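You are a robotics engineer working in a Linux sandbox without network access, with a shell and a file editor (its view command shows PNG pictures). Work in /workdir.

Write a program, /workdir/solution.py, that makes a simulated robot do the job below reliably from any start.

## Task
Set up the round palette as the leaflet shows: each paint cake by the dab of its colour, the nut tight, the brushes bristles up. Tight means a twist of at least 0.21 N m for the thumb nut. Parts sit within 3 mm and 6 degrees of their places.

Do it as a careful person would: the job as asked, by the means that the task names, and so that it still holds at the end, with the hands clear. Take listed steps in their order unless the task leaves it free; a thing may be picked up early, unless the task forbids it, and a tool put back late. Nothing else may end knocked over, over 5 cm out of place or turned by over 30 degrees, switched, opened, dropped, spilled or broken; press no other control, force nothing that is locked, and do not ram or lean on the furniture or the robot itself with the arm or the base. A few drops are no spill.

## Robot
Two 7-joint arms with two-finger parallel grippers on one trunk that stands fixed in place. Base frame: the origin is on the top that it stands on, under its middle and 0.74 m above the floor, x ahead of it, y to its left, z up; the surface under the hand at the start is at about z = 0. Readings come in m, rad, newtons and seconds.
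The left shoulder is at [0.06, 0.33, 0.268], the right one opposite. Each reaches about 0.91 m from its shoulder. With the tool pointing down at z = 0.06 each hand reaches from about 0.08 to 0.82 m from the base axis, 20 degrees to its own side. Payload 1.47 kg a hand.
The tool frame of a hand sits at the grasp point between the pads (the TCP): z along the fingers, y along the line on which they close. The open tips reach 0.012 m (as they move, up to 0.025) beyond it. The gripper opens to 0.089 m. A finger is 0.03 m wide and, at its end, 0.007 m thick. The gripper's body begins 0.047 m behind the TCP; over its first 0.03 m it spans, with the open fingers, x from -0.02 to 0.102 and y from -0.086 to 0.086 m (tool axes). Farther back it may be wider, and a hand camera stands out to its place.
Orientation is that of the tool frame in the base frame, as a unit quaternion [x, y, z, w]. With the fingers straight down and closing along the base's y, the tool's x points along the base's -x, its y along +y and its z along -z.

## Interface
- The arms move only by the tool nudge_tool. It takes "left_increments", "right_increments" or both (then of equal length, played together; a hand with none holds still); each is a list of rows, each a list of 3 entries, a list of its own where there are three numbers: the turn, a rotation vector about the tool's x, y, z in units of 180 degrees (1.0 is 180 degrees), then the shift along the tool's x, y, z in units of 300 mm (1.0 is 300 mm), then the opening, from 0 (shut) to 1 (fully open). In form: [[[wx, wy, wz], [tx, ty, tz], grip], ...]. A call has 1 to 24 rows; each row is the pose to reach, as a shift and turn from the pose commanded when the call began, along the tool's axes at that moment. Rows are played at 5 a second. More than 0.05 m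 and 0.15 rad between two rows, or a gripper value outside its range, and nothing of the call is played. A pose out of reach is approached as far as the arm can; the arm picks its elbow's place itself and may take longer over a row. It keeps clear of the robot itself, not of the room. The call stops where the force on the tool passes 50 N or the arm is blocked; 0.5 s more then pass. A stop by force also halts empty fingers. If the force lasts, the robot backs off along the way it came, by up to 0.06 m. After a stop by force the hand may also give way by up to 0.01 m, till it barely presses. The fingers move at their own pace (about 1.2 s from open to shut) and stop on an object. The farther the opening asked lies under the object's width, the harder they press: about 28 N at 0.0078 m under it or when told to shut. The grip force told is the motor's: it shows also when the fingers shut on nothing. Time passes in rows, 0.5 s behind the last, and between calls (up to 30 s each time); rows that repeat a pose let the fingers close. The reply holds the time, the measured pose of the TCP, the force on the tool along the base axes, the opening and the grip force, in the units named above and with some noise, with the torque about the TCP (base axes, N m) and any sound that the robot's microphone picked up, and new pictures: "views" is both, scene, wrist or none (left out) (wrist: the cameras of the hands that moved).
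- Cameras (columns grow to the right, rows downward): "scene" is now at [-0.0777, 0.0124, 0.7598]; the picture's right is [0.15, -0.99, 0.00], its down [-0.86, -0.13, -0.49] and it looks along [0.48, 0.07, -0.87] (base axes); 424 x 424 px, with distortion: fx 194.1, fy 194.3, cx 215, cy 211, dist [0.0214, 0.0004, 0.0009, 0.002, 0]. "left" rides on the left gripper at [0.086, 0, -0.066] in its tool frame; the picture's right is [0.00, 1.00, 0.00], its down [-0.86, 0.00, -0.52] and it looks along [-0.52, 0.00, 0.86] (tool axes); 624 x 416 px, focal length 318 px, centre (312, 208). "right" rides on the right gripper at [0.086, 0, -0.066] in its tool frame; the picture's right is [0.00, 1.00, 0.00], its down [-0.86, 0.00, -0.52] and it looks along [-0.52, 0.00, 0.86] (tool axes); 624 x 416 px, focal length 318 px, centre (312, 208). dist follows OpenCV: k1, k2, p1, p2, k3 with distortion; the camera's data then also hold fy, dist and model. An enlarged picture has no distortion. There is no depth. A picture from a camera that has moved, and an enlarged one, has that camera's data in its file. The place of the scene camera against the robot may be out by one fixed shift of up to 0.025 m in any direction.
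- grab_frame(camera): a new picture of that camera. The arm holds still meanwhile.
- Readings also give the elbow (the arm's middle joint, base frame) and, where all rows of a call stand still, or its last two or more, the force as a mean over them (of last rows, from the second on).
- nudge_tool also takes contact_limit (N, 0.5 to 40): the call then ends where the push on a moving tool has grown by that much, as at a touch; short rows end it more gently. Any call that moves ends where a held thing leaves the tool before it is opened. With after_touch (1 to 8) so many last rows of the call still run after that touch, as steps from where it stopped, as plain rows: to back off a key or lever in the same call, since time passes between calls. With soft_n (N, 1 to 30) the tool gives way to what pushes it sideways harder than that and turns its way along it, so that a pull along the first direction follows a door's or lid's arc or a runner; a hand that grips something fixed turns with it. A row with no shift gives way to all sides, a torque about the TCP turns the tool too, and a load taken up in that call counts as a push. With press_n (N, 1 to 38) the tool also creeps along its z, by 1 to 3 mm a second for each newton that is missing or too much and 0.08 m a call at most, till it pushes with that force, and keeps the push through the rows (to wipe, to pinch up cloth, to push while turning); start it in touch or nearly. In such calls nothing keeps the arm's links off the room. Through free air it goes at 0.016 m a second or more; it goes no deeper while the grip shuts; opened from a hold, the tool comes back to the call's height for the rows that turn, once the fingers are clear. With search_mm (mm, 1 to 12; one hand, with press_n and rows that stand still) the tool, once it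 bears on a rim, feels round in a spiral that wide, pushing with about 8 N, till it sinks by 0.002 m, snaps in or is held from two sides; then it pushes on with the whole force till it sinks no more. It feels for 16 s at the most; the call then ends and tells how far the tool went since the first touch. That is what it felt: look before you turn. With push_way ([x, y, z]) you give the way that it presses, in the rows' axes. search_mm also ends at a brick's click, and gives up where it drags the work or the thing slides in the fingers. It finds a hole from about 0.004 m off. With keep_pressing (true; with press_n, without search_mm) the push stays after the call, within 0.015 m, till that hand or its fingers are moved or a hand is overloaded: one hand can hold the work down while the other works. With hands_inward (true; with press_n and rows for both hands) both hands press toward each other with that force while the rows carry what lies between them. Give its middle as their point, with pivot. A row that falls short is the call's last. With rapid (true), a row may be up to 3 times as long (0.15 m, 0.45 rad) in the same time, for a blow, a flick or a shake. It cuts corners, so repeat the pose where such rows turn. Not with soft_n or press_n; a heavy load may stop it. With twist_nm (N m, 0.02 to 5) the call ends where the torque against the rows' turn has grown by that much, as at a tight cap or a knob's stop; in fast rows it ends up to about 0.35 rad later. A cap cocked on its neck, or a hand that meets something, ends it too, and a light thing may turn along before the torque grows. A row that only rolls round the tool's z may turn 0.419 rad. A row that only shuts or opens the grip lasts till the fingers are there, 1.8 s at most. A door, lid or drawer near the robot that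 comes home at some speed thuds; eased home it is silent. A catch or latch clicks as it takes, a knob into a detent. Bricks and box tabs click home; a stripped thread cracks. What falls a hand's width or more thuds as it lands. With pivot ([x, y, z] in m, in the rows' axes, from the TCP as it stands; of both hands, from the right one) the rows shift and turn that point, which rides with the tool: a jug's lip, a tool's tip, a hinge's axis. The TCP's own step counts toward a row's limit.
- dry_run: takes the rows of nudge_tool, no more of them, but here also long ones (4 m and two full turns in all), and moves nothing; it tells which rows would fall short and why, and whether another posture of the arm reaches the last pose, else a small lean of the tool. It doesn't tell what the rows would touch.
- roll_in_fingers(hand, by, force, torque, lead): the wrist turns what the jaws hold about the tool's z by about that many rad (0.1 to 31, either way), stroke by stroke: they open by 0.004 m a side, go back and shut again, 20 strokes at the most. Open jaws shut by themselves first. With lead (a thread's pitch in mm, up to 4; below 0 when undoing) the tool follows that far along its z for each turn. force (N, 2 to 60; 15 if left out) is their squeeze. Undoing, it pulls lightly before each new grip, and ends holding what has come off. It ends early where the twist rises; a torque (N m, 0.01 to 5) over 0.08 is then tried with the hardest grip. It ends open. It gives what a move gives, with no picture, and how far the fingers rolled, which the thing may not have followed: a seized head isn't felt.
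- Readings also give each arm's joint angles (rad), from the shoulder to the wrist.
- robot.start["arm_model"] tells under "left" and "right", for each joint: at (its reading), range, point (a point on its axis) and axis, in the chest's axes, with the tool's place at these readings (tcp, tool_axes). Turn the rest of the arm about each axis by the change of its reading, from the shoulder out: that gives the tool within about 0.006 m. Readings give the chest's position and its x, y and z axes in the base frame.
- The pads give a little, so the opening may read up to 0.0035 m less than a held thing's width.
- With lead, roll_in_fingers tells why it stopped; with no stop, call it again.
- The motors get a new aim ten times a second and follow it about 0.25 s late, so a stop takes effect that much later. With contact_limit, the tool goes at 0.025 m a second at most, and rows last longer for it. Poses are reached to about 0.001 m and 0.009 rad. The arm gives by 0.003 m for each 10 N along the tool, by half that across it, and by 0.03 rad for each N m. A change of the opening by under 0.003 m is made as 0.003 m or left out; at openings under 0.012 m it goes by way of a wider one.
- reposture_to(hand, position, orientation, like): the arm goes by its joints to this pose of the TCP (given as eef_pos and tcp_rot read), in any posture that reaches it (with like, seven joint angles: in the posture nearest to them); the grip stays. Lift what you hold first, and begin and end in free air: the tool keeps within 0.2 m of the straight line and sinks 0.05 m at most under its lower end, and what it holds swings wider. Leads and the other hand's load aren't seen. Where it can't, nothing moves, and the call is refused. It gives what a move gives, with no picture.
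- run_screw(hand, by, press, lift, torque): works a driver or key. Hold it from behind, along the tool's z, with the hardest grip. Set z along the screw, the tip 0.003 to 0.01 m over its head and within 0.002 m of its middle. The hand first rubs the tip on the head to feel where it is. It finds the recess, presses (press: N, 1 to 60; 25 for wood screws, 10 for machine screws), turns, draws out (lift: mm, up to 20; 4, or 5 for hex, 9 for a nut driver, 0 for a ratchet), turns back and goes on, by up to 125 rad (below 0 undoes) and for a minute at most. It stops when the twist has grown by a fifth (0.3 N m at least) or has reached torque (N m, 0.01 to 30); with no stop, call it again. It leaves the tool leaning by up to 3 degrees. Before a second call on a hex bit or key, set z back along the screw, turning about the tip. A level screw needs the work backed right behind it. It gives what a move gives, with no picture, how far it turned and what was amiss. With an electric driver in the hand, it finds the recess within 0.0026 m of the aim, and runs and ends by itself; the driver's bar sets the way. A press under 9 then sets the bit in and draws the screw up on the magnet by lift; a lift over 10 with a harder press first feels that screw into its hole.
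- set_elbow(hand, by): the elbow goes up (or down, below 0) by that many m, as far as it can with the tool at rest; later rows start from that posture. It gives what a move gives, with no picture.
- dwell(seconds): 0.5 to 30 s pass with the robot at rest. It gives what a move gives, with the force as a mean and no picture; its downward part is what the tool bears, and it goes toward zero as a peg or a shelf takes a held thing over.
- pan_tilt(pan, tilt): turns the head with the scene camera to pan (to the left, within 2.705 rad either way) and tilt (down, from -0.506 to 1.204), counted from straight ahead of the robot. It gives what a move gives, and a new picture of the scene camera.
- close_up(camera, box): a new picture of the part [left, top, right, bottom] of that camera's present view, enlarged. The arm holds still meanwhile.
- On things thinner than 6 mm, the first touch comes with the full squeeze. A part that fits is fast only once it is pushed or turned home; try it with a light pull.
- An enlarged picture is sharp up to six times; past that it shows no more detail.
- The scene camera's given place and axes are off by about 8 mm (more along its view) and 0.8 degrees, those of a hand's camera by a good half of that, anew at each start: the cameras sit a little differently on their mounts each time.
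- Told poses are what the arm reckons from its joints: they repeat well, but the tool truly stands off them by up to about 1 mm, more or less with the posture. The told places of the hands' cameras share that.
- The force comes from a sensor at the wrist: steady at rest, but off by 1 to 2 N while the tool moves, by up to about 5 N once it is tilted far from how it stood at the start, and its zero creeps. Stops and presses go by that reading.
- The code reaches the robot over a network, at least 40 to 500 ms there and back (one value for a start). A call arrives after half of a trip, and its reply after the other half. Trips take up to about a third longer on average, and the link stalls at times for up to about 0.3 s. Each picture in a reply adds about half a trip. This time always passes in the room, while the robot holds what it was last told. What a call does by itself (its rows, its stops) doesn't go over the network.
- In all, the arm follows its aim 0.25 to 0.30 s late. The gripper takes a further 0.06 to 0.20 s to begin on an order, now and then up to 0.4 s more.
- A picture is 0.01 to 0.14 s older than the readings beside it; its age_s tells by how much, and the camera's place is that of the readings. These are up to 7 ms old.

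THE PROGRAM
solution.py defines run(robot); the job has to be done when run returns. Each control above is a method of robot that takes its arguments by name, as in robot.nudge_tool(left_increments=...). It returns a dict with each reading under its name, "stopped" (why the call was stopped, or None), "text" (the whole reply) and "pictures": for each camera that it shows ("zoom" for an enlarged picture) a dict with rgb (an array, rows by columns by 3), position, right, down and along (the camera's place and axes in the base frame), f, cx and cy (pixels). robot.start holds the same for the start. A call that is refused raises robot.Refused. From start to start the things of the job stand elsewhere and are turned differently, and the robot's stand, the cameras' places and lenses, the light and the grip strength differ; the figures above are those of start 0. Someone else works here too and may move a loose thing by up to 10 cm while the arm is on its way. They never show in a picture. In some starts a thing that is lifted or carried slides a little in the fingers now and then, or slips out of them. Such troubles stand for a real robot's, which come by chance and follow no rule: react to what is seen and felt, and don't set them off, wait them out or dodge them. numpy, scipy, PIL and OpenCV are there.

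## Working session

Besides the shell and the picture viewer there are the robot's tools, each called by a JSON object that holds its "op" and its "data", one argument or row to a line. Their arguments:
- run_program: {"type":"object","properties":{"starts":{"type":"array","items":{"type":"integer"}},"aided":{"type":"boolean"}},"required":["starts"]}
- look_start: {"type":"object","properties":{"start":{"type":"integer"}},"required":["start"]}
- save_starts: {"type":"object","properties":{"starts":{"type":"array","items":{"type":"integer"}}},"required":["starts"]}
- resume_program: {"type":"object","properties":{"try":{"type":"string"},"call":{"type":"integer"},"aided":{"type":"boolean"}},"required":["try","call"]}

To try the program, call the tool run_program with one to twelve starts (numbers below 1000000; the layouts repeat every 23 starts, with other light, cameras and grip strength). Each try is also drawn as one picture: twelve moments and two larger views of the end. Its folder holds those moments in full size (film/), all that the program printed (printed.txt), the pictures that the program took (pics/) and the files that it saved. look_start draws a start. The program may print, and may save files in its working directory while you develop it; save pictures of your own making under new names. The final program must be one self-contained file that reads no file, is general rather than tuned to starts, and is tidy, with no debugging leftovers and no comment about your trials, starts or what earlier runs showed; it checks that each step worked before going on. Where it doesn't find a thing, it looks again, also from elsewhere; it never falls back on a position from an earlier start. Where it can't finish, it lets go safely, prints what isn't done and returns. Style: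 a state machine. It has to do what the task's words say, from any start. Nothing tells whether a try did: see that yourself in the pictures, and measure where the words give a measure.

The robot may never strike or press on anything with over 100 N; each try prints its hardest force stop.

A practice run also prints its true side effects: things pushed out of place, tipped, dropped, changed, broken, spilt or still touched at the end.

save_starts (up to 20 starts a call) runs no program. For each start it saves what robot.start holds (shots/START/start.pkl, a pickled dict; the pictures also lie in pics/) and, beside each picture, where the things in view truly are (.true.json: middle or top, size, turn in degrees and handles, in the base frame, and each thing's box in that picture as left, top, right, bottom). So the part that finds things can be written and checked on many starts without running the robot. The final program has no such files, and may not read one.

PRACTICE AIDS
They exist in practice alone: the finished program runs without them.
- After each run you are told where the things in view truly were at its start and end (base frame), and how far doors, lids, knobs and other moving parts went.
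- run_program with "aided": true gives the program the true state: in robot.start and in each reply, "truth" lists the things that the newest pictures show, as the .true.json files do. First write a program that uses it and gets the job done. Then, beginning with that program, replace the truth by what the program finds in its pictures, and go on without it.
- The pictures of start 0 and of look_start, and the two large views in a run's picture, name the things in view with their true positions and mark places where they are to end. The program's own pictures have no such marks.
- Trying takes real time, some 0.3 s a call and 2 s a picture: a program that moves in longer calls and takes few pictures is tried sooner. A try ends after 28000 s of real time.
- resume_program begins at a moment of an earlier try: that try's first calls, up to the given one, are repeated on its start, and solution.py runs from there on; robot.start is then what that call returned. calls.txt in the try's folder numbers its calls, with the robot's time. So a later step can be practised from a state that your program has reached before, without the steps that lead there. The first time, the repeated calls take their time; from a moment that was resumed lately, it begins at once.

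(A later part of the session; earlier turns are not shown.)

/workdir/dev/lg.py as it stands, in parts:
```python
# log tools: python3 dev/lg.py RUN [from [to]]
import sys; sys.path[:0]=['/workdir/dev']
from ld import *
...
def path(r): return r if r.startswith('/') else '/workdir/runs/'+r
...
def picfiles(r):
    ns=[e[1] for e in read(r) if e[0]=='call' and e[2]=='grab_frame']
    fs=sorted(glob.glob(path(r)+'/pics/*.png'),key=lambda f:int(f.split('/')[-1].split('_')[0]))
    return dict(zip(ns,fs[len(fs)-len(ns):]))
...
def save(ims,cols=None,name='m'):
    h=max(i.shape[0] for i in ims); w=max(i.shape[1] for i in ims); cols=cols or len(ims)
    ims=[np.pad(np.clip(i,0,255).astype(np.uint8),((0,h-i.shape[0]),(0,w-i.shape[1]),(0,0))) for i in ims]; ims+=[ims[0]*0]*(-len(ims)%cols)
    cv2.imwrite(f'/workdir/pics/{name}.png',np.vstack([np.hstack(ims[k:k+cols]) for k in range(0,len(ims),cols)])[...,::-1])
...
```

View /workdir/pics/m.png

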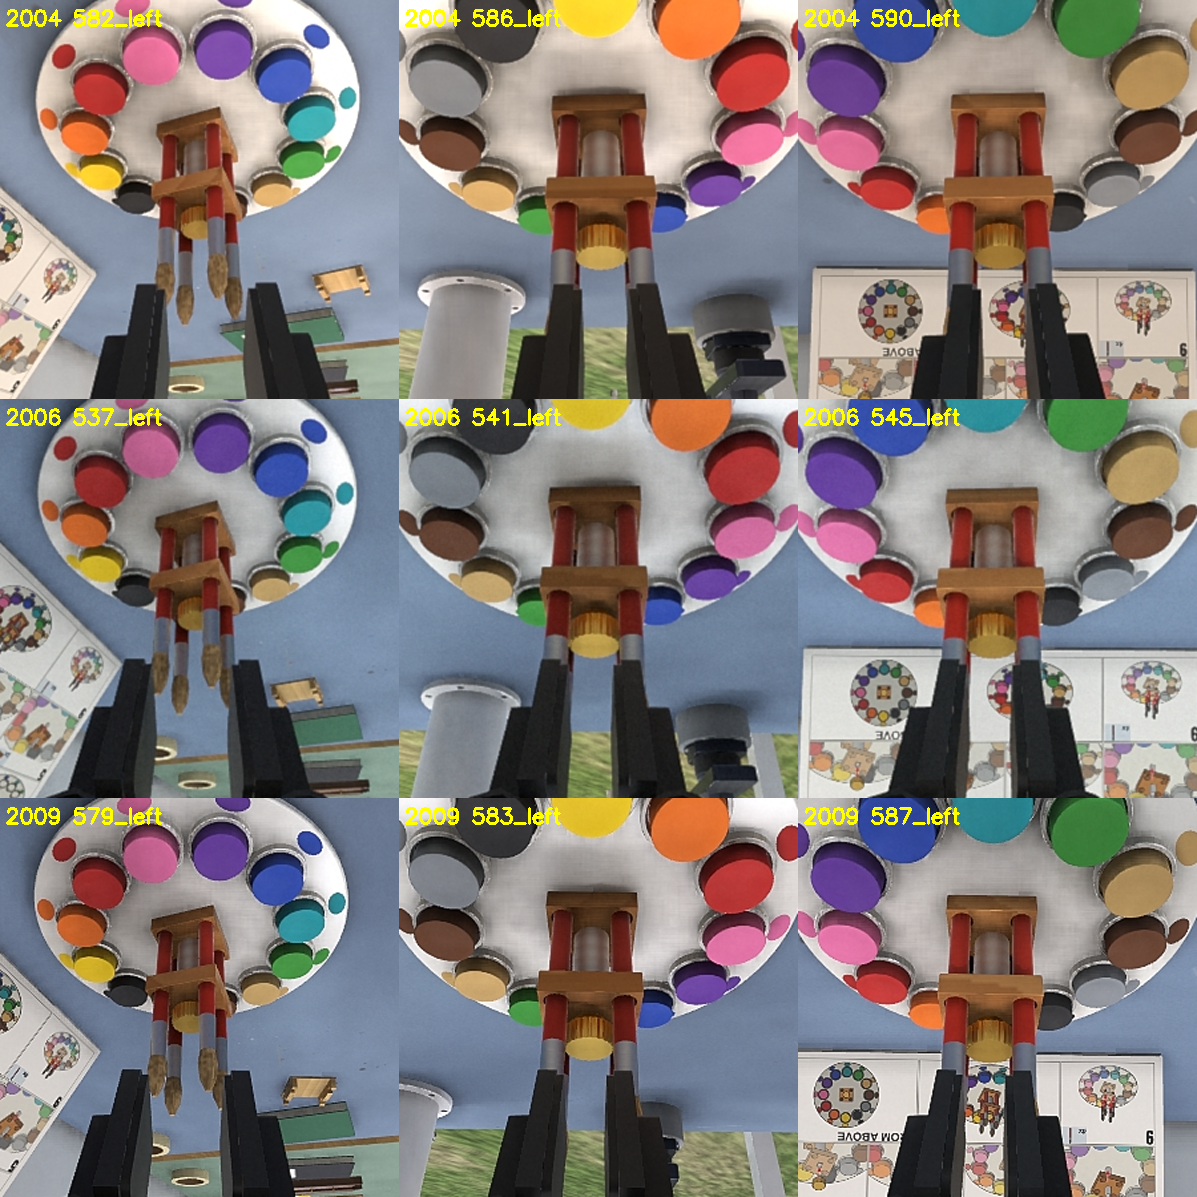

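{"op": "run_program", "data": {
  "starts": [2012,2013,2014,2015,2016,2017,2018,2019,2020,2021,2022],
  "aided": false
}}

```text
start 2012: the program ran to its end; ended at 999 s after 520 calls; force stops 0; side effects: none; picture: runs/038_start2012/film.png
truly, at the start (base frame, m): palette dish middle [0.35, -0.22, 0.05], turned -90.0 degrees; yellow paint cake middle [0.37, -0.024, 0.01], turned -95.0 degrees; orange paint cake middle [0.19, -0.046, 0.01], turned -104.0 degrees; pink paint cake middle [0.284, -0.457, 0.01], turned 163.0 degrees; purple paint cake middle [0.496, -0.413, 0.01], turned -98.0 degrees; blue paint cake middle [0.316, -0.393, 0.01], turned 178.0 degrees; teal paint cake middle [0.394, 0.091, 0.01], turned 75.0 degrees; green paint cake middle [0.168, -0.327, 0.01], turned 5.0 degrees; beige paint cake middle [0.089, -0.082, 0.01], turned -63.0 degrees; brown paint cake middle [0.193, 0.034, 0.01], turned -93.0 degrees; grey paint cake middle [0.419, -0.437, 0.01], turned -79.0 degrees; black paint cake middle [0.297, -0.015, 0.01], turned -70.0 degrees; brush plate middle [0.458, -0.023, 0.007], turned -104.0 degrees; brush plate middle [0.522, 0.078, 0.007], turned 178.0 degrees; spacer sleeve middle [0.522, -0.575, 0.025], turned 92.0 degrees; class brush middle [0.325, 0.204, 0.018], turned -99.0 degrees
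truly, at the end (base frame, m): palette dish middle [0.29, -0.212, 0.05], turned -90.0 degrees; yellow paint cake middle [0.385, -0.212, 0.022], turned -118.0 degrees; orange paint cake middle [0.373, -0.259, 0.022], turned -123.0 degrees; red paint cake middle [0.338, -0.295, 0.022], turned 3.0 degrees; pink paint cake middle [0.29, -0.308, 0.022], turned -157.0 degrees; purple paint cake middle [0.242, -0.295, 0.022], turned -175.0 degrees; blue paint cake middle [0.207, -0.26, 0.022], turned -141.0 degrees; teal paint cake middle [0.194, -0.213, 0.022], turned 75.0 degrees; green paint cake middle [0.206, -0.165, 0.022], turned 87.0 degrees; beige paint cake middle [0.241, -0.13, 0.022], turned -27.0 degrees; brown paint cake middle [0.289, -0.117, 0.022], turned -7.0 degrees; grey paint cake middle [0.337, -0.129, 0.022], turned -120.0 degrees; black paint cake middle [0.371, -0.164, 0.022], turned 54.0 degrees; brush plate middle [0.289, -0.212, 0.019], turned -90.0 degrees; brush plate middle [0.289, -0.212, 0.083], turned 0.0 degrees; spacer sleeve middle [0.289, -0.213, 0.051], turned 38.0 degrees
insert: the brush stopped 77.5 mm over its seat
the palette is set up

start 2013: the program ran to its end; ended at 1062 s after 506 calls; force stops 0; side effects: none; picture: runs/038_start2013/film.png
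truly, at the start (base frame, m): palette dish middle [0.35, 0.08, 0.05], turned -90.0 degrees; yellow paint cake middle [0.384, 0.258, 0.01], turned -41.0 degrees; orange paint cake middle [0.213, 0.264, 0.01], turned -109.0 degrees; red paint cake middle [0.229, -0.163, 0.01], turned -41.0 degrees; pink paint cake middle [0.295, -0.197, 0.01], turned -93.0 degrees; purple paint cake middle [0.359, -0.199, 0.01], turned -76.0 degrees; blue paint cake middle [0.437, -0.136, 0.01], turned -95.0 degrees; teal paint cake middle [0.415, 0.361, 0.01], turned -77.0 degrees; green paint cake middle [0.173, 0.049, 0.01], turned -8.0 degrees; beige paint cake middle [0.139, 0.204, 0.01], turned 46.0 degrees; brown paint cake middle [0.327, 0.35, 0.01], turned -73.0 degrees; grey paint cake middle [0.317, -0.107, 0.01], turned -82.0 degrees; black paint cake middle [0.295, 0.257, 0.01], turned -63.0 degrees; brush plate middle [0.502, 0.263, 0.007], turned -84.0 degrees; brush plate middle [0.487, 0.342, 0.007], turned 88.0 degrees; spacer sleeve middle [0.533, 0.086, 0.025], turned 172.0 degrees
truly, at the end (base frame, m): palette dish middle [0.369, 0.056, 0.05], turned -90.0 degrees; yellow paint cake middle [0.465, 0.055, 0.022], turned -82.0 degrees; orange paint cake middle [0.452, 0.008, 0.022], turned -69.0 degrees; red paint cake middle [0.417, -0.027, 0.022], turned -42.0 degrees; pink paint cake middle [0.369, -0.04, 0.022], turned -155.0 degrees; purple paint cake middle [0.321, -0.027, 0.022], turned 63.0 degrees; blue paint cake middle [0.287, 0.008, 0.022], turned -136.0 degrees; teal paint cake middle [0.274, 0.057, 0.022], turned 62.0 degrees; green paint cake middle [0.288, 0.104, 0.022], turned 60.0 degrees; beige paint cake middle [0.322, 0.139, 0.022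], turned 126.0 degrees; brown paint cake middle [0.371, 0.151, 0.022], turned 127.0 degrees; grey paint cake middle [0.418, 0.138, 0.022], turned 58.0 degrees; black paint cake middle [0.452, 0.103, 0.022], turned -165.0 degrees; brush plate middle [0.37, 0.056, 0.019], turned -90.0 degrees; brush plate middle [0.369, 0.056, 0.083], turned -1.0 degrees; spacer sleeve middle [0.37, 0.056, 0.051], turned -108.0 degrees
the palette is set up

start 2014: the program ran to its end; ended at 997 s after 501 calls; force stops 0; side effects: none; picture: runs/038_start2014/film.png
truly, at the start (base frame, m): palette dish middle [0.35, -0.22, 0.05], turned -90.0 degrees; yellow paint cake middle [0.399, -0.04, 0.01], turned -113.0 degrees; orange paint cake middle [0.182, -0.041, 0.01], turned -45.0 degrees; pink paint cake middle [0.228, -0.5, 0.01], turned 15.0 degrees; purple paint cake middle [0.301, -0.485, 0.01], turned 162.0 degrees; blue paint cake middle [0.307, -0.418, 0.01], turned -86.0 degrees; teal paint cake middle [0.444, 0.058, 0.01], turned -109.0 degrees; green paint cake middle [0.165, -0.28, 0.01], turned -102.0 degrees; beige paint cake middle [0.18, 0.027, 0.01], turned -97.0 degrees; brown paint cake middle [0.248, 0.042, 0.01], turned -72.0 degrees; grey paint cake middle [0.447, -0.433, 0.01], turned -114.0 degrees; black paint cake middle [0.254, -0.034, 0.01], turned -72.0 degrees; brush plate middle [0.531, -0.034, 0.007], turned -77.0 degrees; brush plate middle [0.576, 0.094, 0.007], turned -73.0 degrees; spacer sleeve middle [0.361, -0.431, 0.025], turned 37.0 degrees; class brush middle [0.313, 0.154, 0.018], turned -81.0 degrees
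truly, at the end (base frame, m): palette dish middle [0.349, -0.22, 0.05], turned -90.0 degrees; yellow paint cake middle [0.445, -0.22, 0.022], turned 167.0 degrees; orange paint cake middle [0.432, -0.268, 0.022], turned -170.0 degrees; red paint cake middle [0.397, -0.303, 0.022], turned 72.0 degrees; pink paint cake middle [0.35, -0.316, 0.022], turned -26.0 degrees; purple paint cake middle [0.302, -0.303, 0.022], turned -160.0 degrees; blue paint cake middle [0.267, -0.268, 0.022], turned -46.0 degrees; teal paint cake middle [0.255, -0.22, 0.022], turned 91.0 degrees; green paint cake middle [0.268, -0.173, 0.022], turned -71.0 degrees; beige paint cake middle [0.302, -0.138, 0.022], turned 159.0 degrees; brown paint cake middle [0.349, -0.125, 0.022], turned -94.0 degrees; grey paint cake middle [0.397, -0.138, 0.022], turned -14.0 degrees; black paint cake middle [0.432, -0.173, 0.022], turned -13.0 degrees; brush plate middle [0.35, -0.221, 0.019], turned -90.0 degrees; brush plate middle [0.35, -0.22, 0.083], turned 90.0 degrees; spacer sleeve middle [0.35, -0.22, 0.051], turned 97.0 degrees
the palette is set up

start 2015: the program ran to its end; ended at 1028 s after 535 calls; force stops 0; side effects: none; picture: runs/038_start2015/film.png
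truly, at the start (base frame, m): palette dish middle [0.347, 0.09, 0.05], turned -90.0 degrees; yellow paint cake middle [0.435, 0.279, 0.01], turned -60.0 degrees; orange paint cake middle [0.083, 0.17, 0.01], turned 127.0 degrees; red paint cake middle [0.152, -0.161, 0.01], turned 61.0 degrees; pink paint cake middle [0.223, -0.169, 0.01], turned -88.0 degrees; purple paint cake middle [0.465, -0.151, 0.01], turned -92.0 degrees; blue paint cake middle [0.23, -0.103, 0.01], turned -86.0 degrees; teal paint cake middle [0.397, 0.368, 0.01], turned -84.0 degrees; green paint cake middle [0.143, -0.07, 0.01], turned 83.0 degrees; beige paint cake middle [0.157, 0.281, 0.01], turned 146.0 degrees; brown paint cake middle [0.371, 0.294, 0.01], turned 14.0 degrees; grey paint cake middle [0.372, -0.095, 0.01], turned -114.0 degrees; black paint cake middle [0.301, 0.297, 0.01], turned -84.0 degrees; brush plate middle [0.16, 0.092, 0.007], turned -97.0 degrees; spacer sleeve middle [0.465, -0.263, 0.025], turned 143.0 degrees; class brush middle [0.448, 0.485, 0.018], turned -70.0 degrees
truly, at the end (base frame, m): palette dish middle [0.347, 0.09, 0.05], turned -90.0 degrees; yellow paint cake middle [0.442, 0.091, 0.022], turned 84.0 degrees; orange paint cake middle [0.43, 0.043, 0.022], turned -170.0 degrees; red paint cake middle [0.395, 0.009, 0.022], turned -39.0 degrees; pink paint cake middle [0.348, -0.005, 0.022], turned -104.0 degrees; purple paint cake middle [0.3, 0.009, 0.022], turned -153.0 degrees; blue paint cake middle [0.264, 0.042, 0.022], turned 135.0 degrees; teal paint cake middle [0.252, 0.09, 0.022], turned -104.0 degrees; green paint cake middle [0.264, 0.137, 0.022], turned 3.0 degrees; beige paint cake middle [0.299, 0.173, 0.022], turned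 -174.0 degrees; brown paint cake middle [0.347, 0.185, 0.022], turned 56.0 degrees; grey paint cake middle [0.394, 0.173, 0.022], turned 26.0 degrees; black paint cake middle [0.429, 0.139, 0.022], turned 54.0 degrees; brush plate middle [0.347, 0.09, 0.019], turned -180.0 degrees; brush plate middle [0.347, 0.09, 0.083], turned -180.0 degrees; spacer sleeve middle [0.347, 0.091, 0.051], turned 63.0 degrees
grasp: the left hand was stopped: stopped in row 5 (left hand): the held thing left the tool; the commanded pose is now the measured one
the palette is set up

start 2016: the program ran to its end; ended at 1039 s after 543 calls; force stops 0; side effects: none; picture: runs/038_start2016/film.png
truly, at the start (base frame, m): palette dish middle [0.377, 0.07, 0.05], turned -92.0 degrees; yellow paint cake middle [0.361, 0.255, 0.01], turned -85.0 degrees; orange paint cake middle [0.193, 0.195, 0.01], turned -111.0 degrees; red paint cake middle [0.217, -0.194, 0.01], turned -69.0 degrees; pink paint cake middle [0.381, -0.174, 0.01], turned -153.0 degrees; purple paint cake middle [0.525, -0.164, 0.01], turned 94.0 degrees; blue paint cake middle [0.312, -0.137, 0.01], turned -88.0 degrees; teal paint cake middle [0.398, 0.322, 0.01], turned 12.0 degrees; green paint cake middle [0.129, -0.045, 0.01], turned -125.0 degrees; beige paint cake middle [0.185, 0.292, 0.01], turned 129.0 degrees; brown paint cake middle [0.327, 0.332, 0.01], turned -80.0 degrees; grey paint cake middle [0.39, -0.112, 0.01], turned -95.0 degrees; black paint cake middle [0.27, 0.293, 0.01], turned -179.0 degrees; brush plate middle [0.473, 0.26, 0.007], turned -88.0 degrees; brush plate middle [0.61, 0.327, 0.007], turned -102.0 degrees; spacer sleeve middle [0.198, -0.023, 0.025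], turned -103.0 degrees
truly, at the end (base frame, m): palette dish middle [0.376, 0.07, 0.05], turned -92.0 degrees; yellow paint cake middle [0.471, 0.067, 0.022], turned 115.0 degrees; orange paint cake middle [0.457, 0.02, 0.022], turned -44.0 degrees; red paint cake middle [0.421, -0.014, 0.022], turned -146.0 degrees; pink paint cake middle [0.374, -0.025, 0.022], turned 86.0 degrees; purple paint cake middle [0.326, -0.01, 0.022], turned -7.0 degrees; blue paint cake middle [0.293, 0.025, 0.022], turned 172.0 degrees; teal paint cake middle [0.281, 0.073, 0.022], turned 85.0 degrees; green paint cake middle [0.296, 0.12, 0.022], turned -146.0 degrees; beige paint cake middle [0.331, 0.154, 0.022], turned 164.0 degrees; brown paint cake middle [0.38, 0.165, 0.022], turned -163.0 degrees; grey paint cake middle [0.426, 0.151, 0.022], turned -160.0 degrees; black paint cake middle [0.46, 0.115, 0.022], turned 56.0 degrees; brush plate middle [0.376, 0.07, 0.083], turned -92.0 degrees; brush plate middle [0.377, 0.07, 0.019], turned 88.0 degrees; spacer sleeve middle [0.376, 0.07, 0.051], turned 135.0 degrees
grasp: the left hand was stopped: stopped in row 5 (left hand): the held thing left the tool; the commanded pose is now the measured one
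grasp: the left hand was stopped: stopped in row 6 (left hand): the held thing left the tool; the commanded pose is now the measured one
the palette is set up

start 2017: the program ran to its end; ended at 1015 s after 507 calls; force stops 0; side effects: none; picture: runs/038_start2017/film.png
truly, at the start (base frame, m): palette dish middle [0.362, 0.064, 0.05], turned -90.0 degrees; yellow paint cake middle [0.403, 0.269, 0.01], turned 156.0 degrees; orange paint cake middle [0.028, 0.177, 0.01], turned -173.0 degrees; red paint cake middle [0.101, -0.164, 0.01], turned -125.0 degrees; pink paint cake middle [0.293, -0.179, 0.01], turned -73.0 degrees; purple paint cake middle [0.405, -0.191, 0.01], turned -78.0 degrees; blue paint cake middle [0.274, -0.116, 0.01], turned -95.0 degrees; teal paint cake middle [0.387, 0.377, 0.01], turned -70.0 degrees; green paint cake middle [0.173, -0.117, 0.01], turned -24.0 degrees; beige paint cake middle [0.186, 0.293, 0.01], turned -49.0 degrees; brown paint cake middle [0.325, 0.362, 0.01], turned -88.0 degrees; grey paint cake middle [0.452, -0.116, 0.01], turned -102.0 degrees; black paint cake middle [0.171, 0.204, 0.01], turned 179.0 degrees; brush plate middle [0.52, 0.318, 0.007], turned 6.0 degrees; brush plate middle [0.524, 0.416, 0.007], turned -65.0 degrees; spacer sleeve middle [0.412, -0.246, 0.025], turned 118.0 degrees
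truly, at the end (base frame, m): palette dish middle [0.361, 0.063, 0.05], turned -90.0 degrees; yellow paint cake middle [0.457, 0.062, 0.022], turned 116.0 degrees; orange paint cake middle [0.444, 0.015, 0.022], turned -116.0 degrees; red paint cake middle [0.408, -0.02, 0.022], turned 179.0 degrees; pink paint cake middle [0.361, -0.032, 0.022], turned -14.0 degrees; purple paint cake middle [0.314, -0.019, 0.022], turned 134.0 degrees; blue paint cake middle [0.279, 0.016, 0.022], turned -177.0 degrees; teal paint cake middle [0.266, 0.063, 0.022], turned -150.0 degrees; green paint cake middle [0.279, 0.111, 0.022], turned 96.0 degrees; beige paint cake middle [0.314, 0.146, 0.022], turned -9.0 degrees; brown paint cake middle [0.362, 0.158, 0.022], turned 32.0 degrees; grey paint cake middle [0.41, 0.145, 0.022], turned -40.0 degrees; black paint cake middle [0.443, 0.11, 0.022], turned 178.0 degrees; brush plate middle [0.361, 0.063, 0.019], turned 0.0 degrees; brush plate middle [0.361, 0.063, 0.083], turned -90.0 degrees; spacer sleeve middle [0.362, 0.063, 0.051], turned -18.0 degrees
the palette is set up

start 2018: the program ran to its end; ended at 1003 s after 516 calls; force stops 0; side effects: none; picture: runs/038_start2018/film.png
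truly, at the start (base frame, m): palette dish middle [0.35, 0.13, 0.05], turned -90.0 degrees; yellow paint cake middle [0.46, 0.339, 0.01], turned -79.0 degrees; orange paint cake middle [0.133, 0.234, 0.01], turned 29.0 degrees; red paint cake middle [0.162, -0.124, 0.01], turned -40.0 degrees; pink paint cake middle [0.263, -0.152, 0.01], turned -79.0 degrees; purple paint cake middle [0.449, -0.13, 0.01], turned -126.0 degrees; blue paint cake middle [0.319, -0.081, 0.01], turned -64.0 degrees; teal paint cake middle [0.411, 0.42, 0.01], turned -83.0 degrees; green paint cake middle [0.241, -0.079, 0.01], turned -177.0 degrees; brown paint cake middle [0.201, 0.337, 0.01], turned 153.0 degrees; grey paint cake middle [0.413, -0.06, 0.01], turned -63.0 degrees; black paint cake middle [0.335, 0.345, 0.01], turned -74.0 degrees; brush plate middle [0.527, 0.11, 0.007], turned -1.0 degrees; brush plate middle [0.49, 0.539, 0.007], turned -91.0 degrees; spacer sleeve middle [0.183, 0.048, 0.025], turned 37.0 degrees; class brush middle [0.262, 0.536, 0.018], turned -106.0 degrees
truly, at the end (base frame, m): palette dish middle [0.35, 0.13, 0.05], turned -90.0 degrees; yellow paint cake middle [0.446, 0.13, 0.022], turned -100.0 degrees; orange paint cake middle [0.432, 0.082, 0.022], turned 105.0 degrees; red paint cake middle [0.397, 0.048, 0.022], turned -22.0 degrees; pink paint cake middle [0.35, 0.035, 0.022], turned 40.0 degrees; purple paint cake middle [0.302, 0.048, 0.022], turned -27.0 degrees; blue paint cake middle [0.268, 0.082, 0.022], turned 21.0 degrees; teal paint cake middle [0.255, 0.13, 0.022], turned 179.0 degrees; green paint cake middle [0.267, 0.177, 0.022], turned 102.0 degrees; beige paint cake middle [0.302, 0.213, 0.022], turned -112.0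 degrees; brown paint cake middle [0.35, 0.226, 0.022], turned 145.0 degrees; grey paint cake middle [0.398, 0.212, 0.022], turned -25.0 degrees; black paint cake middle [0.432, 0.178, 0.022], turned -30.0 degrees; brush plate middle [0.35, 0.13, 0.083], turned 90.0 degrees; brush plate middle [0.35, 0.13, 0.019], turned 90.0 degrees; spacer sleeve middle [0.35, 0.13, 0.051], turned 127.0 degrees
grasp: the fingers have not got the blue paint cake
the palette is set up

start 2019: the program ran to its end; ended at 1405 s after 604 calls; force stops 0; side effects: none; picture: runs/038_start2019/film.png
truly, at the start (base frame, m): palette dish middle [0.359, -0.222, 0.05], turned -86.0 degrees; yellow paint cake middle [0.449, -0.017, 0.01], turned -87.0 degrees; orange paint cake middle [0.241, -0.035, 0.01], turned -75.0 degrees; red paint cake middle [0.122, -0.491, 0.01], turned -105.0 degrees; pink paint cake middle [0.277, -0.492, 0.01], turned -102.0 degrees; purple paint cake middle [0.411, -0.489, 0.01], turned -123.0 degrees; blue paint cake middle [0.297, -0.429, 0.01], turned -78.0 degrees; teal paint cake middle [0.429, 0.051, 0.01], turned 175.0 degrees; green paint cake middle [0.208, -0.474, 0.01], turned 60.0 degrees; beige paint cake middle [0.088, -0.033, 0.01], turned -7.0 degrees; brown paint cake middle [0.225, 0.029, 0.01], turned -126.0 degrees; grey paint cake middle [0.386, -0.407, 0.01], turned -97.0 degrees; black paint cake middle [0.342, -0.038, 0.01], turned -91.0 degrees; brush plate middle [0.156, -0.2, 0.007], turned -136.0 degrees; brush plate middle [0.513, 0.076, 0.007], turned 106.0 degrees; spacer sleeve middle [0.537, -0.27, 0.025], turned -126.0 degrees
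truly, at the end (base frame, m): palette dish middle [0.359, -0.222, 0.05], turned -86.0 degrees; yellow paint cake middle [0.453, -0.216, 0.022], turned -125.0 degrees; orange paint cake middle [0.444, -0.264, 0.022], turned 92.0 degrees; red paint cake middle [0.412, -0.3, 0.022], turned -25.0 degrees; pink paint cake middle [0.365, -0.317, 0.022], turned -65.0 degrees; purple paint cake middle [0.317, -0.307, 0.022], turned 1.0 degrees; blue paint cake middle [0.279, -0.275, 0.022], turned -35.0 degrees; teal paint cake middle [0.264, -0.228, 0.022], turned -119.0 degrees; green paint cake middle [0.273, -0.179, 0.022], turned -140.0 degrees; beige paint cake middle [0.306, -0.142, 0.022], turned 56.0 degrees; brown paint cake middle [0.352, -0.127, 0.022], turned -161.0 degrees; grey paint cake middle [0.401, -0.136, 0.022], turned 145.0 degrees; black paint cake middle [0.438, -0.169, 0.022], turned 132.0 degrees; brush plate middle [0.359, -0.222, 0.083], turned -176.0 degrees; brush plate middle [0.359, -0.222, 0.019], turned -89.0 degrees; spacer sleeve middle [0.36, -0.222, 0.051], turned -42.0 degrees
carry: the right arm was stopped on its way: stopped (right hand): the held thing left the tool; the commanded pose is now the measured one
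approach: no hand can take the thumb nut
approach: no hand can take the thumb nut
approach: no hand can take the thumb nut
approach: no hand can take the thumb nut
approach: no hand can take the thumb nut
approach: no hand can take the thumb nut
approach: no hand can take the thumb nut
approach: no hand can take the thumb nut
approach: no hand can take the thumb nut
approach: no hand can take the thumb nut
approach: no hand can take the thumb nut
approach: no hand can take the thumb nut
approach: no hand can take the thumb nut
approach: no hand can take the thumb nut
approach: no hand can take the thumb nut
approach: no hand can take the thumb nut
approach: no hand can take the thumb nut
approach: no hand can take the thumb nut
approach: no hand can take the thumb nut
approach: no hand can take the thumb nut
not in place: thumb nut, thumb nut (screwed tight), brush, brush, brush, brush

start 2020: the program ran to its end; ended at 1061 s after 510 calls; force stops 0; side effects: none; picture: runs/038_start2020/film.png
truly, at the start (base frame, m): palette dish middle [0.338, 0.069, 0.05], turned -90.0 degrees; yellow paint cake middle [0.375, 0.271, 0.01], turned -93.0 degrees; orange paint cake middle [0.26, 0.289, 0.01], turned -91.0 degrees; red paint cake middle [0.231, -0.2, 0.01], turned -2.0 degrees; pink paint cake middle [0.32, -0.191, 0.01], turned -86.0 degrees; purple paint cake middle [0.378, -0.193, 0.01], turned -91.0 degrees; blue paint cake middle [0.291, -0.11, 0.01], turned -109.0 degrees; teal paint cake middle [0.385, 0.33, 0.01], turned -96.0 degrees; green paint cake middle [0.164, -0.128, 0.01], turned -178.0 degrees; beige paint cake middle [0.04, 0.207, 0.01], turned -120.0 degrees; brown paint cake middle [0.184, 0.282, 0.01],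 turned -62.0 degrees; grey paint cake middle [0.402, -0.135, 0.01], turned -81.0 degrees; black paint cake middle [0.314, 0.306, 0.01], turned -88.0 degrees; brush plate middle [0.462, 0.288, 0.007], turned -157.0 degrees; brush plate middle [0.405, 0.429, 0.007], turned -38.0 degrees; spacer sleeve middle [0.348, -0.354, 0.025], turned -117.0 degrees
truly, at the end (base frame, m): palette dish middle [0.338, 0.069, 0.05], turned -90.0 degrees; yellow paint cake middle [0.434, 0.069, 0.022], turned -18.0 degrees; orange paint cake middle [0.42, 0.022, 0.022], turned 150.0 degrees; red paint cake middle [0.386, -0.013, 0.022], turned -79.0 degrees; pink paint cake middle [0.339, -0.025, 0.022], turned 14.0 degrees; purple paint cake middle [0.291, -0.013, 0.022], turned -51.0 degrees; blue paint cake middle [0.256, 0.022, 0.022], turned 111.0 degrees; teal paint cake middle [0.243, 0.069, 0.022], turned -174.0 degrees; green paint cake middle [0.256, 0.117, 0.022], turned 102.0 degrees; beige paint cake middle [0.29, 0.152, 0.022], turned -20.0 degrees; brown paint cake middle [0.338, 0.165, 0.022], turned -45.0 degrees; grey paint cake middle [0.386, 0.151, 0.022], turned -177.0 degrees; black paint cake middle [0.421, 0.117, 0.022], turned 16.0 degrees; brush plate middle [0.338, 0.069, 0.019], turned -180.0 degrees; brush plate middle [0.338, 0.069, 0.083], turned -90.0 degrees; spacer sleeve middle [0.338, 0.07, 0.051], turned -117.0 degrees
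grasp: the black paint cake is not where it was
approach: the black paint cake is not where it was
the palette is set up

start 2021: the program ran to its end; ended at 981 s after 516 calls; force stops 0; side effects: none; picture: runs/038_start2021/film.png
truly, at the start (base frame, m): palette dish middle [0.361, 0.1, 0.05], turned -91.0 degrees; yellow paint cake middle [0.403, 0.284, 0.01], turned -88.0 degrees; orange paint cake middle [0.178, 0.304, 0.01], turned -123.0 degrees; red paint cake middle [0.128, -0.219, 0.01], turned -1.0 degrees; pink paint cake middle [0.264, -0.192, 0.01], turned -69.0 degrees; purple paint cake middle [0.412, -0.188, 0.01], turned -106.0 degrees; blue paint cake middle [0.28, -0.122, 0.01], turned -103.0 degrees; teal paint cake middle [0.4, 0.344, 0.01], turned -90.0 degrees; green paint cake middle [0.156, -0.129, 0.01], turned -85.0 degrees; beige paint cake middle [0.182, 0.399, 0.01], turned 11.0 degrees; brown paint cake middle [0.288, 0.377, 0.01], turned -61.0 degrees; grey paint cake middle [0.379, -0.092, 0.01], turned -117.0 degrees; black paint cake middle [0.319, 0.287, 0.01], turned -110.0 degrees; brush plate middle [0.569, 0.384, 0.007], turned 41.0 degrees; brush plate middle [0.479, 0.356, 0.007], turned -84.0 degrees; spacer sleeve middle [0.52, -0.234, 0.025], turned 93.0 degrees
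truly, at the end (base frame, m): palette dish middle [0.362, 0.1, 0.05], turned -91.0 degrees; yellow paint cake middle [0.457, 0.099, 0.022], turned -109.0 degrees; orange paint cake middle [0.443, 0.051, 0.022], turned 158.0 degrees; red paint cake middle [0.408, 0.018, 0.022], turned -3.0 degrees; pink paint cake middle [0.361, 0.005, 0.022], turned 69.0 degrees; purple paint cake middle [0.313, 0.018, 0.022], turned 31.0 degrees; blue paint cake middle [0.279, 0.053, 0.022], turned 177.0 degrees; teal paint cake middle [0.267, 0.101, 0.022], turned -6.0 degrees; green paint cake middle [0.28, 0.149, 0.022], turned -151.0 degrees; beige paint cake middle [0.316, 0.183, 0.022], turned 30.0 degrees; brown paint cake middle [0.363, 0.195, 0.022], turned -101.0 degrees; grey paint cake middle [0.411, 0.182, 0.022], turned -94.0 degrees; black paint cake middle [0.445, 0.146, 0.022], turned -54.0 degrees; brush plate middle [0.362, 0.1, 0.019], turned -91.0 degrees; brush plate middle [0.362, 0.1, 0.083], turned 89.0 degrees; spacer sleeve middle [0.361, 0.1, 0.051], turned 163.0 degrees
grasp: the green paint cake is not where it was
the palette is set up

start 2022: the program ran to its end; ended at 948 s after 513 calls; force stops 0; side effects: none; picture: runs/038_start2022/film.png
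truly, at the start (base frame, m): palette dish middle [0.3, -0.17, 0.05], turned -90.0 degrees; yellow paint cake middle [0.344, 0.022, 0.01], turned -92.0 degrees; orange paint cake middle [0.079, -0.062, 0.01], turned 115.0 degrees; red paint cake middle [0.075, -0.472, 0.01], turned 19.0 degrees; pink paint cake middle [0.203, -0.439, 0.01], turned 158.0 degrees; purple paint cake middle [0.283, -0.449, 0.01], turned -74.0 degrees; blue paint cake middle [0.24, -0.355, 0.01], turned -98.0 degrees; teal paint cake middle [0.34, 0.079, 0.01], turned -83.0 degrees; green paint cake middle [0.092, -0.228, 0.01], turned 180.0 degrees; beige paint cake middle [0.103, 0.106, 0.01], turned 116.0 degrees; brown paint cake middle [0.2, 0.111, 0.01], turned 95.0 degrees; grey paint cake middle [0.377, -0.361, 0.01], turned 71.0 degrees; black paint cake middle [0.273, 0.045, 0.01], turned -169.0 degrees; brush plate middle [0.41, 0.014, 0.007], turned -91.0 degrees; brush plate middle [0.124, 0.212, 0.007], turned -131.0 degrees; spacer sleeve middle [0.458, -0.472, 0.025], turned -42.0 degrees
truly, at the end (base frame, m): palette dish middle [0.3, -0.17, 0.05], turned -90.0 degrees; yellow paint cake middle [0.395, -0.17, 0.022], turned -11.0 degrees; orange paint cake middle [0.383, -0.218, 0.022], turned 176.0 degrees; red paint cake middle [0.347, -0.253, 0.022], turned 139.0 degrees; pink paint cake middle [0.299, -0.265, 0.022], turned -61.0 degrees; purple paint cake middle [0.252, -0.252, 0.022], turned -33.0 degrees; blue paint cake middle [0.217, -0.218, 0.022], turned 26.0 degrees; teal paint cake middle [0.204, -0.17, 0.022], turned 138.0 degrees; green paint cake middle [0.217, -0.122, 0.022], turned 159.0 degrees; beige paint cake middle [0.252, -0.088, 0.022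], turned -45.0 degrees; brown paint cake middle [0.3, -0.075, 0.022], turned 35.0 degrees; grey paint cake middle [0.347, -0.088, 0.022], turned 90.0 degrees; black paint cake middle [0.382, -0.122, 0.022], turned -144.0 degrees; brush plate middle [0.3, -0.17, 0.019], turned -90.0 degrees; brush plate middle [0.3, -0.17, 0.083], turned -90.0 degrees; class brush middle [0.281, -0.189, 0.093], turned -120.0 degrees
the palette is set up
```

```bash
cd /workdir && md5sum solution.py && cp solution.py dev/solution_run038.py && sed -n 365,440p runs/038_start2019/calls.txt | tr '\n' ';'; echo; ls runs/038_start2019/pics | grep png | sort -n | tail -70 | tr '\n' ' '
```

```text
8818a07ac58073228196f196f2407c02  solution.py
365 732.6 s grab_frame;366 741.3 s nudge_tool;367 742.6 s nudge_tool;368 744.9 s reposture_to;369 745.4 s grab_frame;370 754.0 s reposture_to;371 754.6 s grab_frame;372 756.5 s reposture_to;373 758.0 s reposture_to;374 758.5 s grab_frame;375 761.5 s reposture_to;376 763.8 s reposture_to;377 764.3 s grab_frame;378 771.8 s nudge_tool;379 773.0 s nudge_tool;380 777.1 s reposture_to;381 777.6 s grab_frame;382 785.4 s reposture_to;383 785.8 s grab_frame;384 788.8 s reposture_to;385 791.2 s reposture_to;386 791.7 s grab_frame;387 794.6 s reposture_to;388 797.0 s reposture_to;389 797.5 s grab_frame;390 804.9 s nudge_tool;391 806.1 s nudge_tool;392 808.1 s reposture_to;393 808.6 s grab_frame;394 816.5 s reposture_to;395 817.1 s grab_frame;396 820.1 s reposture_to;397 821.9 s reposture_to;398 822.4 s grab_frame;399 825.9 s reposture_to;400 828.8 s reposture_to;401 829.2 s grab_frame;402 836.3 s nudge_tool;403 837.5 s nudge_tool;404 840.6 s reposture_to;405 841.0 s grab_frame;406 850.2 s reposture_to;407 850.6 s grab_frame;408 853.6 s reposture_to;409 855.9 s reposture_to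;410 856.5 s grab_frame;411 859.5 s reposture_to;412 861.9 s reposture_to;413 862.4 s grab_frame;414 869.2 s nudge_tool;415 870.5 s nudge_tool;416 873.4 s reposture_to;417 874.0 s grab_frame;418 881.9 s reposture_to;419 882.4 s grab_frame;420 885.2 s reposture_to;421 887.6 s reposture_to;422 888.1 s grab_frame;423 891.2 s reposture_to;424 894.0 s reposture_to;425 894.4 s grab_frame;426 901.4 s nudge_tool;427 902.7 s nudge_tool;428 906.1 s reposture_to;429 906.6 s grab_frame;430 915.7 s reposture_to;431 918.2 s reposture_to;432 918.7 s grab_frame;433 921.8 s reposture_to;434 924.2 s reposture_to;435 924.6 s grab_frame;436 927.5 s reposture_to;437 930.2 s reposture_to;438 930.7 s grab_frame;439 938.8 s nudge_tool;440 940.0 s nudge_tool;
433_right.png 436_right.png 441_right.png 443_right.png 446_right.png 449_right.png 453_right.png 456_right.png 459_right.png 462_right.png 466_right.png 468_right.png 471_right.png 474_right.png 479_right.png 482_right.png 485_right.png 488_right.png 492_right.png 495_right.png 498_right.png 501_right.png 506_right.png 509_right.png 512_right.png 515_right.png 521_right.png 524_right.png 527_right.png 530_right.png 534_right.png 536_right.png 540_right.png 543_right.png 547_right.png 549_right.png 552_right.png 555_right.png 559_right.png 562_right.png 565_right.png 568_right.png 572_right.png 575_right.png 578_right.png 581_right.png 586_right.png 589_right.png 592_right.png 595_right.png 599_right.png 601_right.png 604_right.png 607_right.png 612_right.png 614_right.png 617_right.png 620_right.png 624_right.png 626_right.png 629_right.png 632_right.png 637_right.png 639_right.png 642_right.png 645_right.png 650_right.png 653_right.png 656_right.png 659_right.png 
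```

View /workdir/runs/038_start2019/film.png

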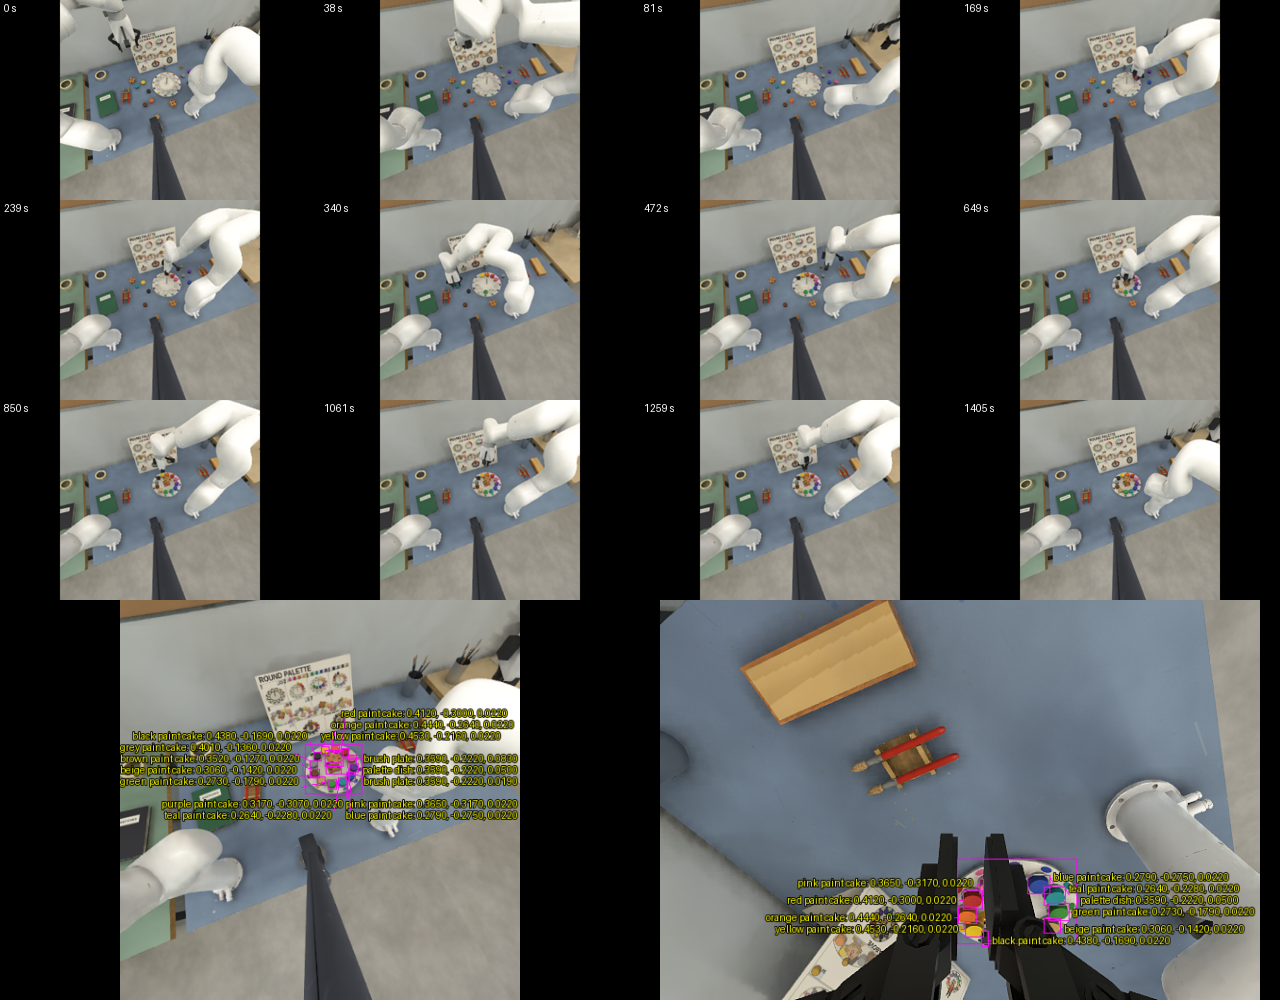

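```bash
cd /workdir && sed -n 325,366p runs/038_start2019/calls.txt | tr '\n' ';'; echo; ls runs/038_start2019/pics | grep png | sort -n | awk -F_ '$1>350 && $1<435' | tr '\n' ' '; cat > /tmp/v.py <<'E'
import sys; sys.path[:0]=['/workdir/dev']
from lg import *
d='/workdir/runs/038_start2019'
fs=sorted(glob.glob(d+'/pics/*.png'),key=lambda f:int(f.split('/')[-1].split('_')[0]))
fs=[f for f in fs if 375<int(f.split('/')[-1].split('_')[0])<425][:12]
ims=[]
for f in fs:
    im=cv2.imread(f)[:380,82:542,::-1].copy()
    cv2.putText(im,f.split('/')[-1][:-4],(5,25),0,.7,(255,255,0),2); ims.append(im)
save(ims,4)
E
python3 /tmp/v.py
```

```text
325 651.9 s grab_frame;326 654.6 s nudge_tool;327 656.8 s reposture_to;328 657.2 s grab_frame;329 659.1 s nudge_tool;330 659.6 s grab_frame;331 663.0 s nudge_tool;332 664.8 s nudge_tool;333 667.1 s nudge_tool;334 669.8 s reposture_to;335 670.2 s grab_frame;336 673.1 s nudge_tool;337 673.6 s grab_frame;338 675.3 s nudge_tool;339 677.9 s nudge_tool;340 679.5 s nudge_tool;341 681.1 s nudge_tool;342 681.6 s grab_frame;343 684.2 s nudge_tool;344 686.2 s reposture_to;345 689.1 s reposture_to;346 689.6 s grab_frame;347 691.5 s nudge_tool;348 691.9 s grab_frame;349 695.2 s nudge_tool;350 697.1 s nudge_tool;351 699.3 s nudge_tool;352 701.2 s reposture_to;353 702.8 s nudge_tool;354 704.7 s nudge_tool;355 706.5 s nudge_tool;356 709.7 s reposture_to;357 710.1 s grab_frame;358 721.6 s reposture_to;359 722.1 s grab_frame;360 725.0 s reposture_to;361 727.5 s reposture_to;362 728.0 s grab_frame;363 730.3 s reposture_to;364 732.1 s reposture_to;365 732.6 s grab_frame;366 741.3 s nudge_tool;
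353_right.png 355_right.png 361_right.png 363_right.png 369_right.png 372_right.png 374_right.png 379_right.png 381_right.png 386_right.png 391_right.png 393_right.png 402_right.png 405_right.png 408_right.png 411_right.png 415_right.png 417_right.png 420_right.png 424_right.png 428_right.png 430_right.png 433_right.png 
```

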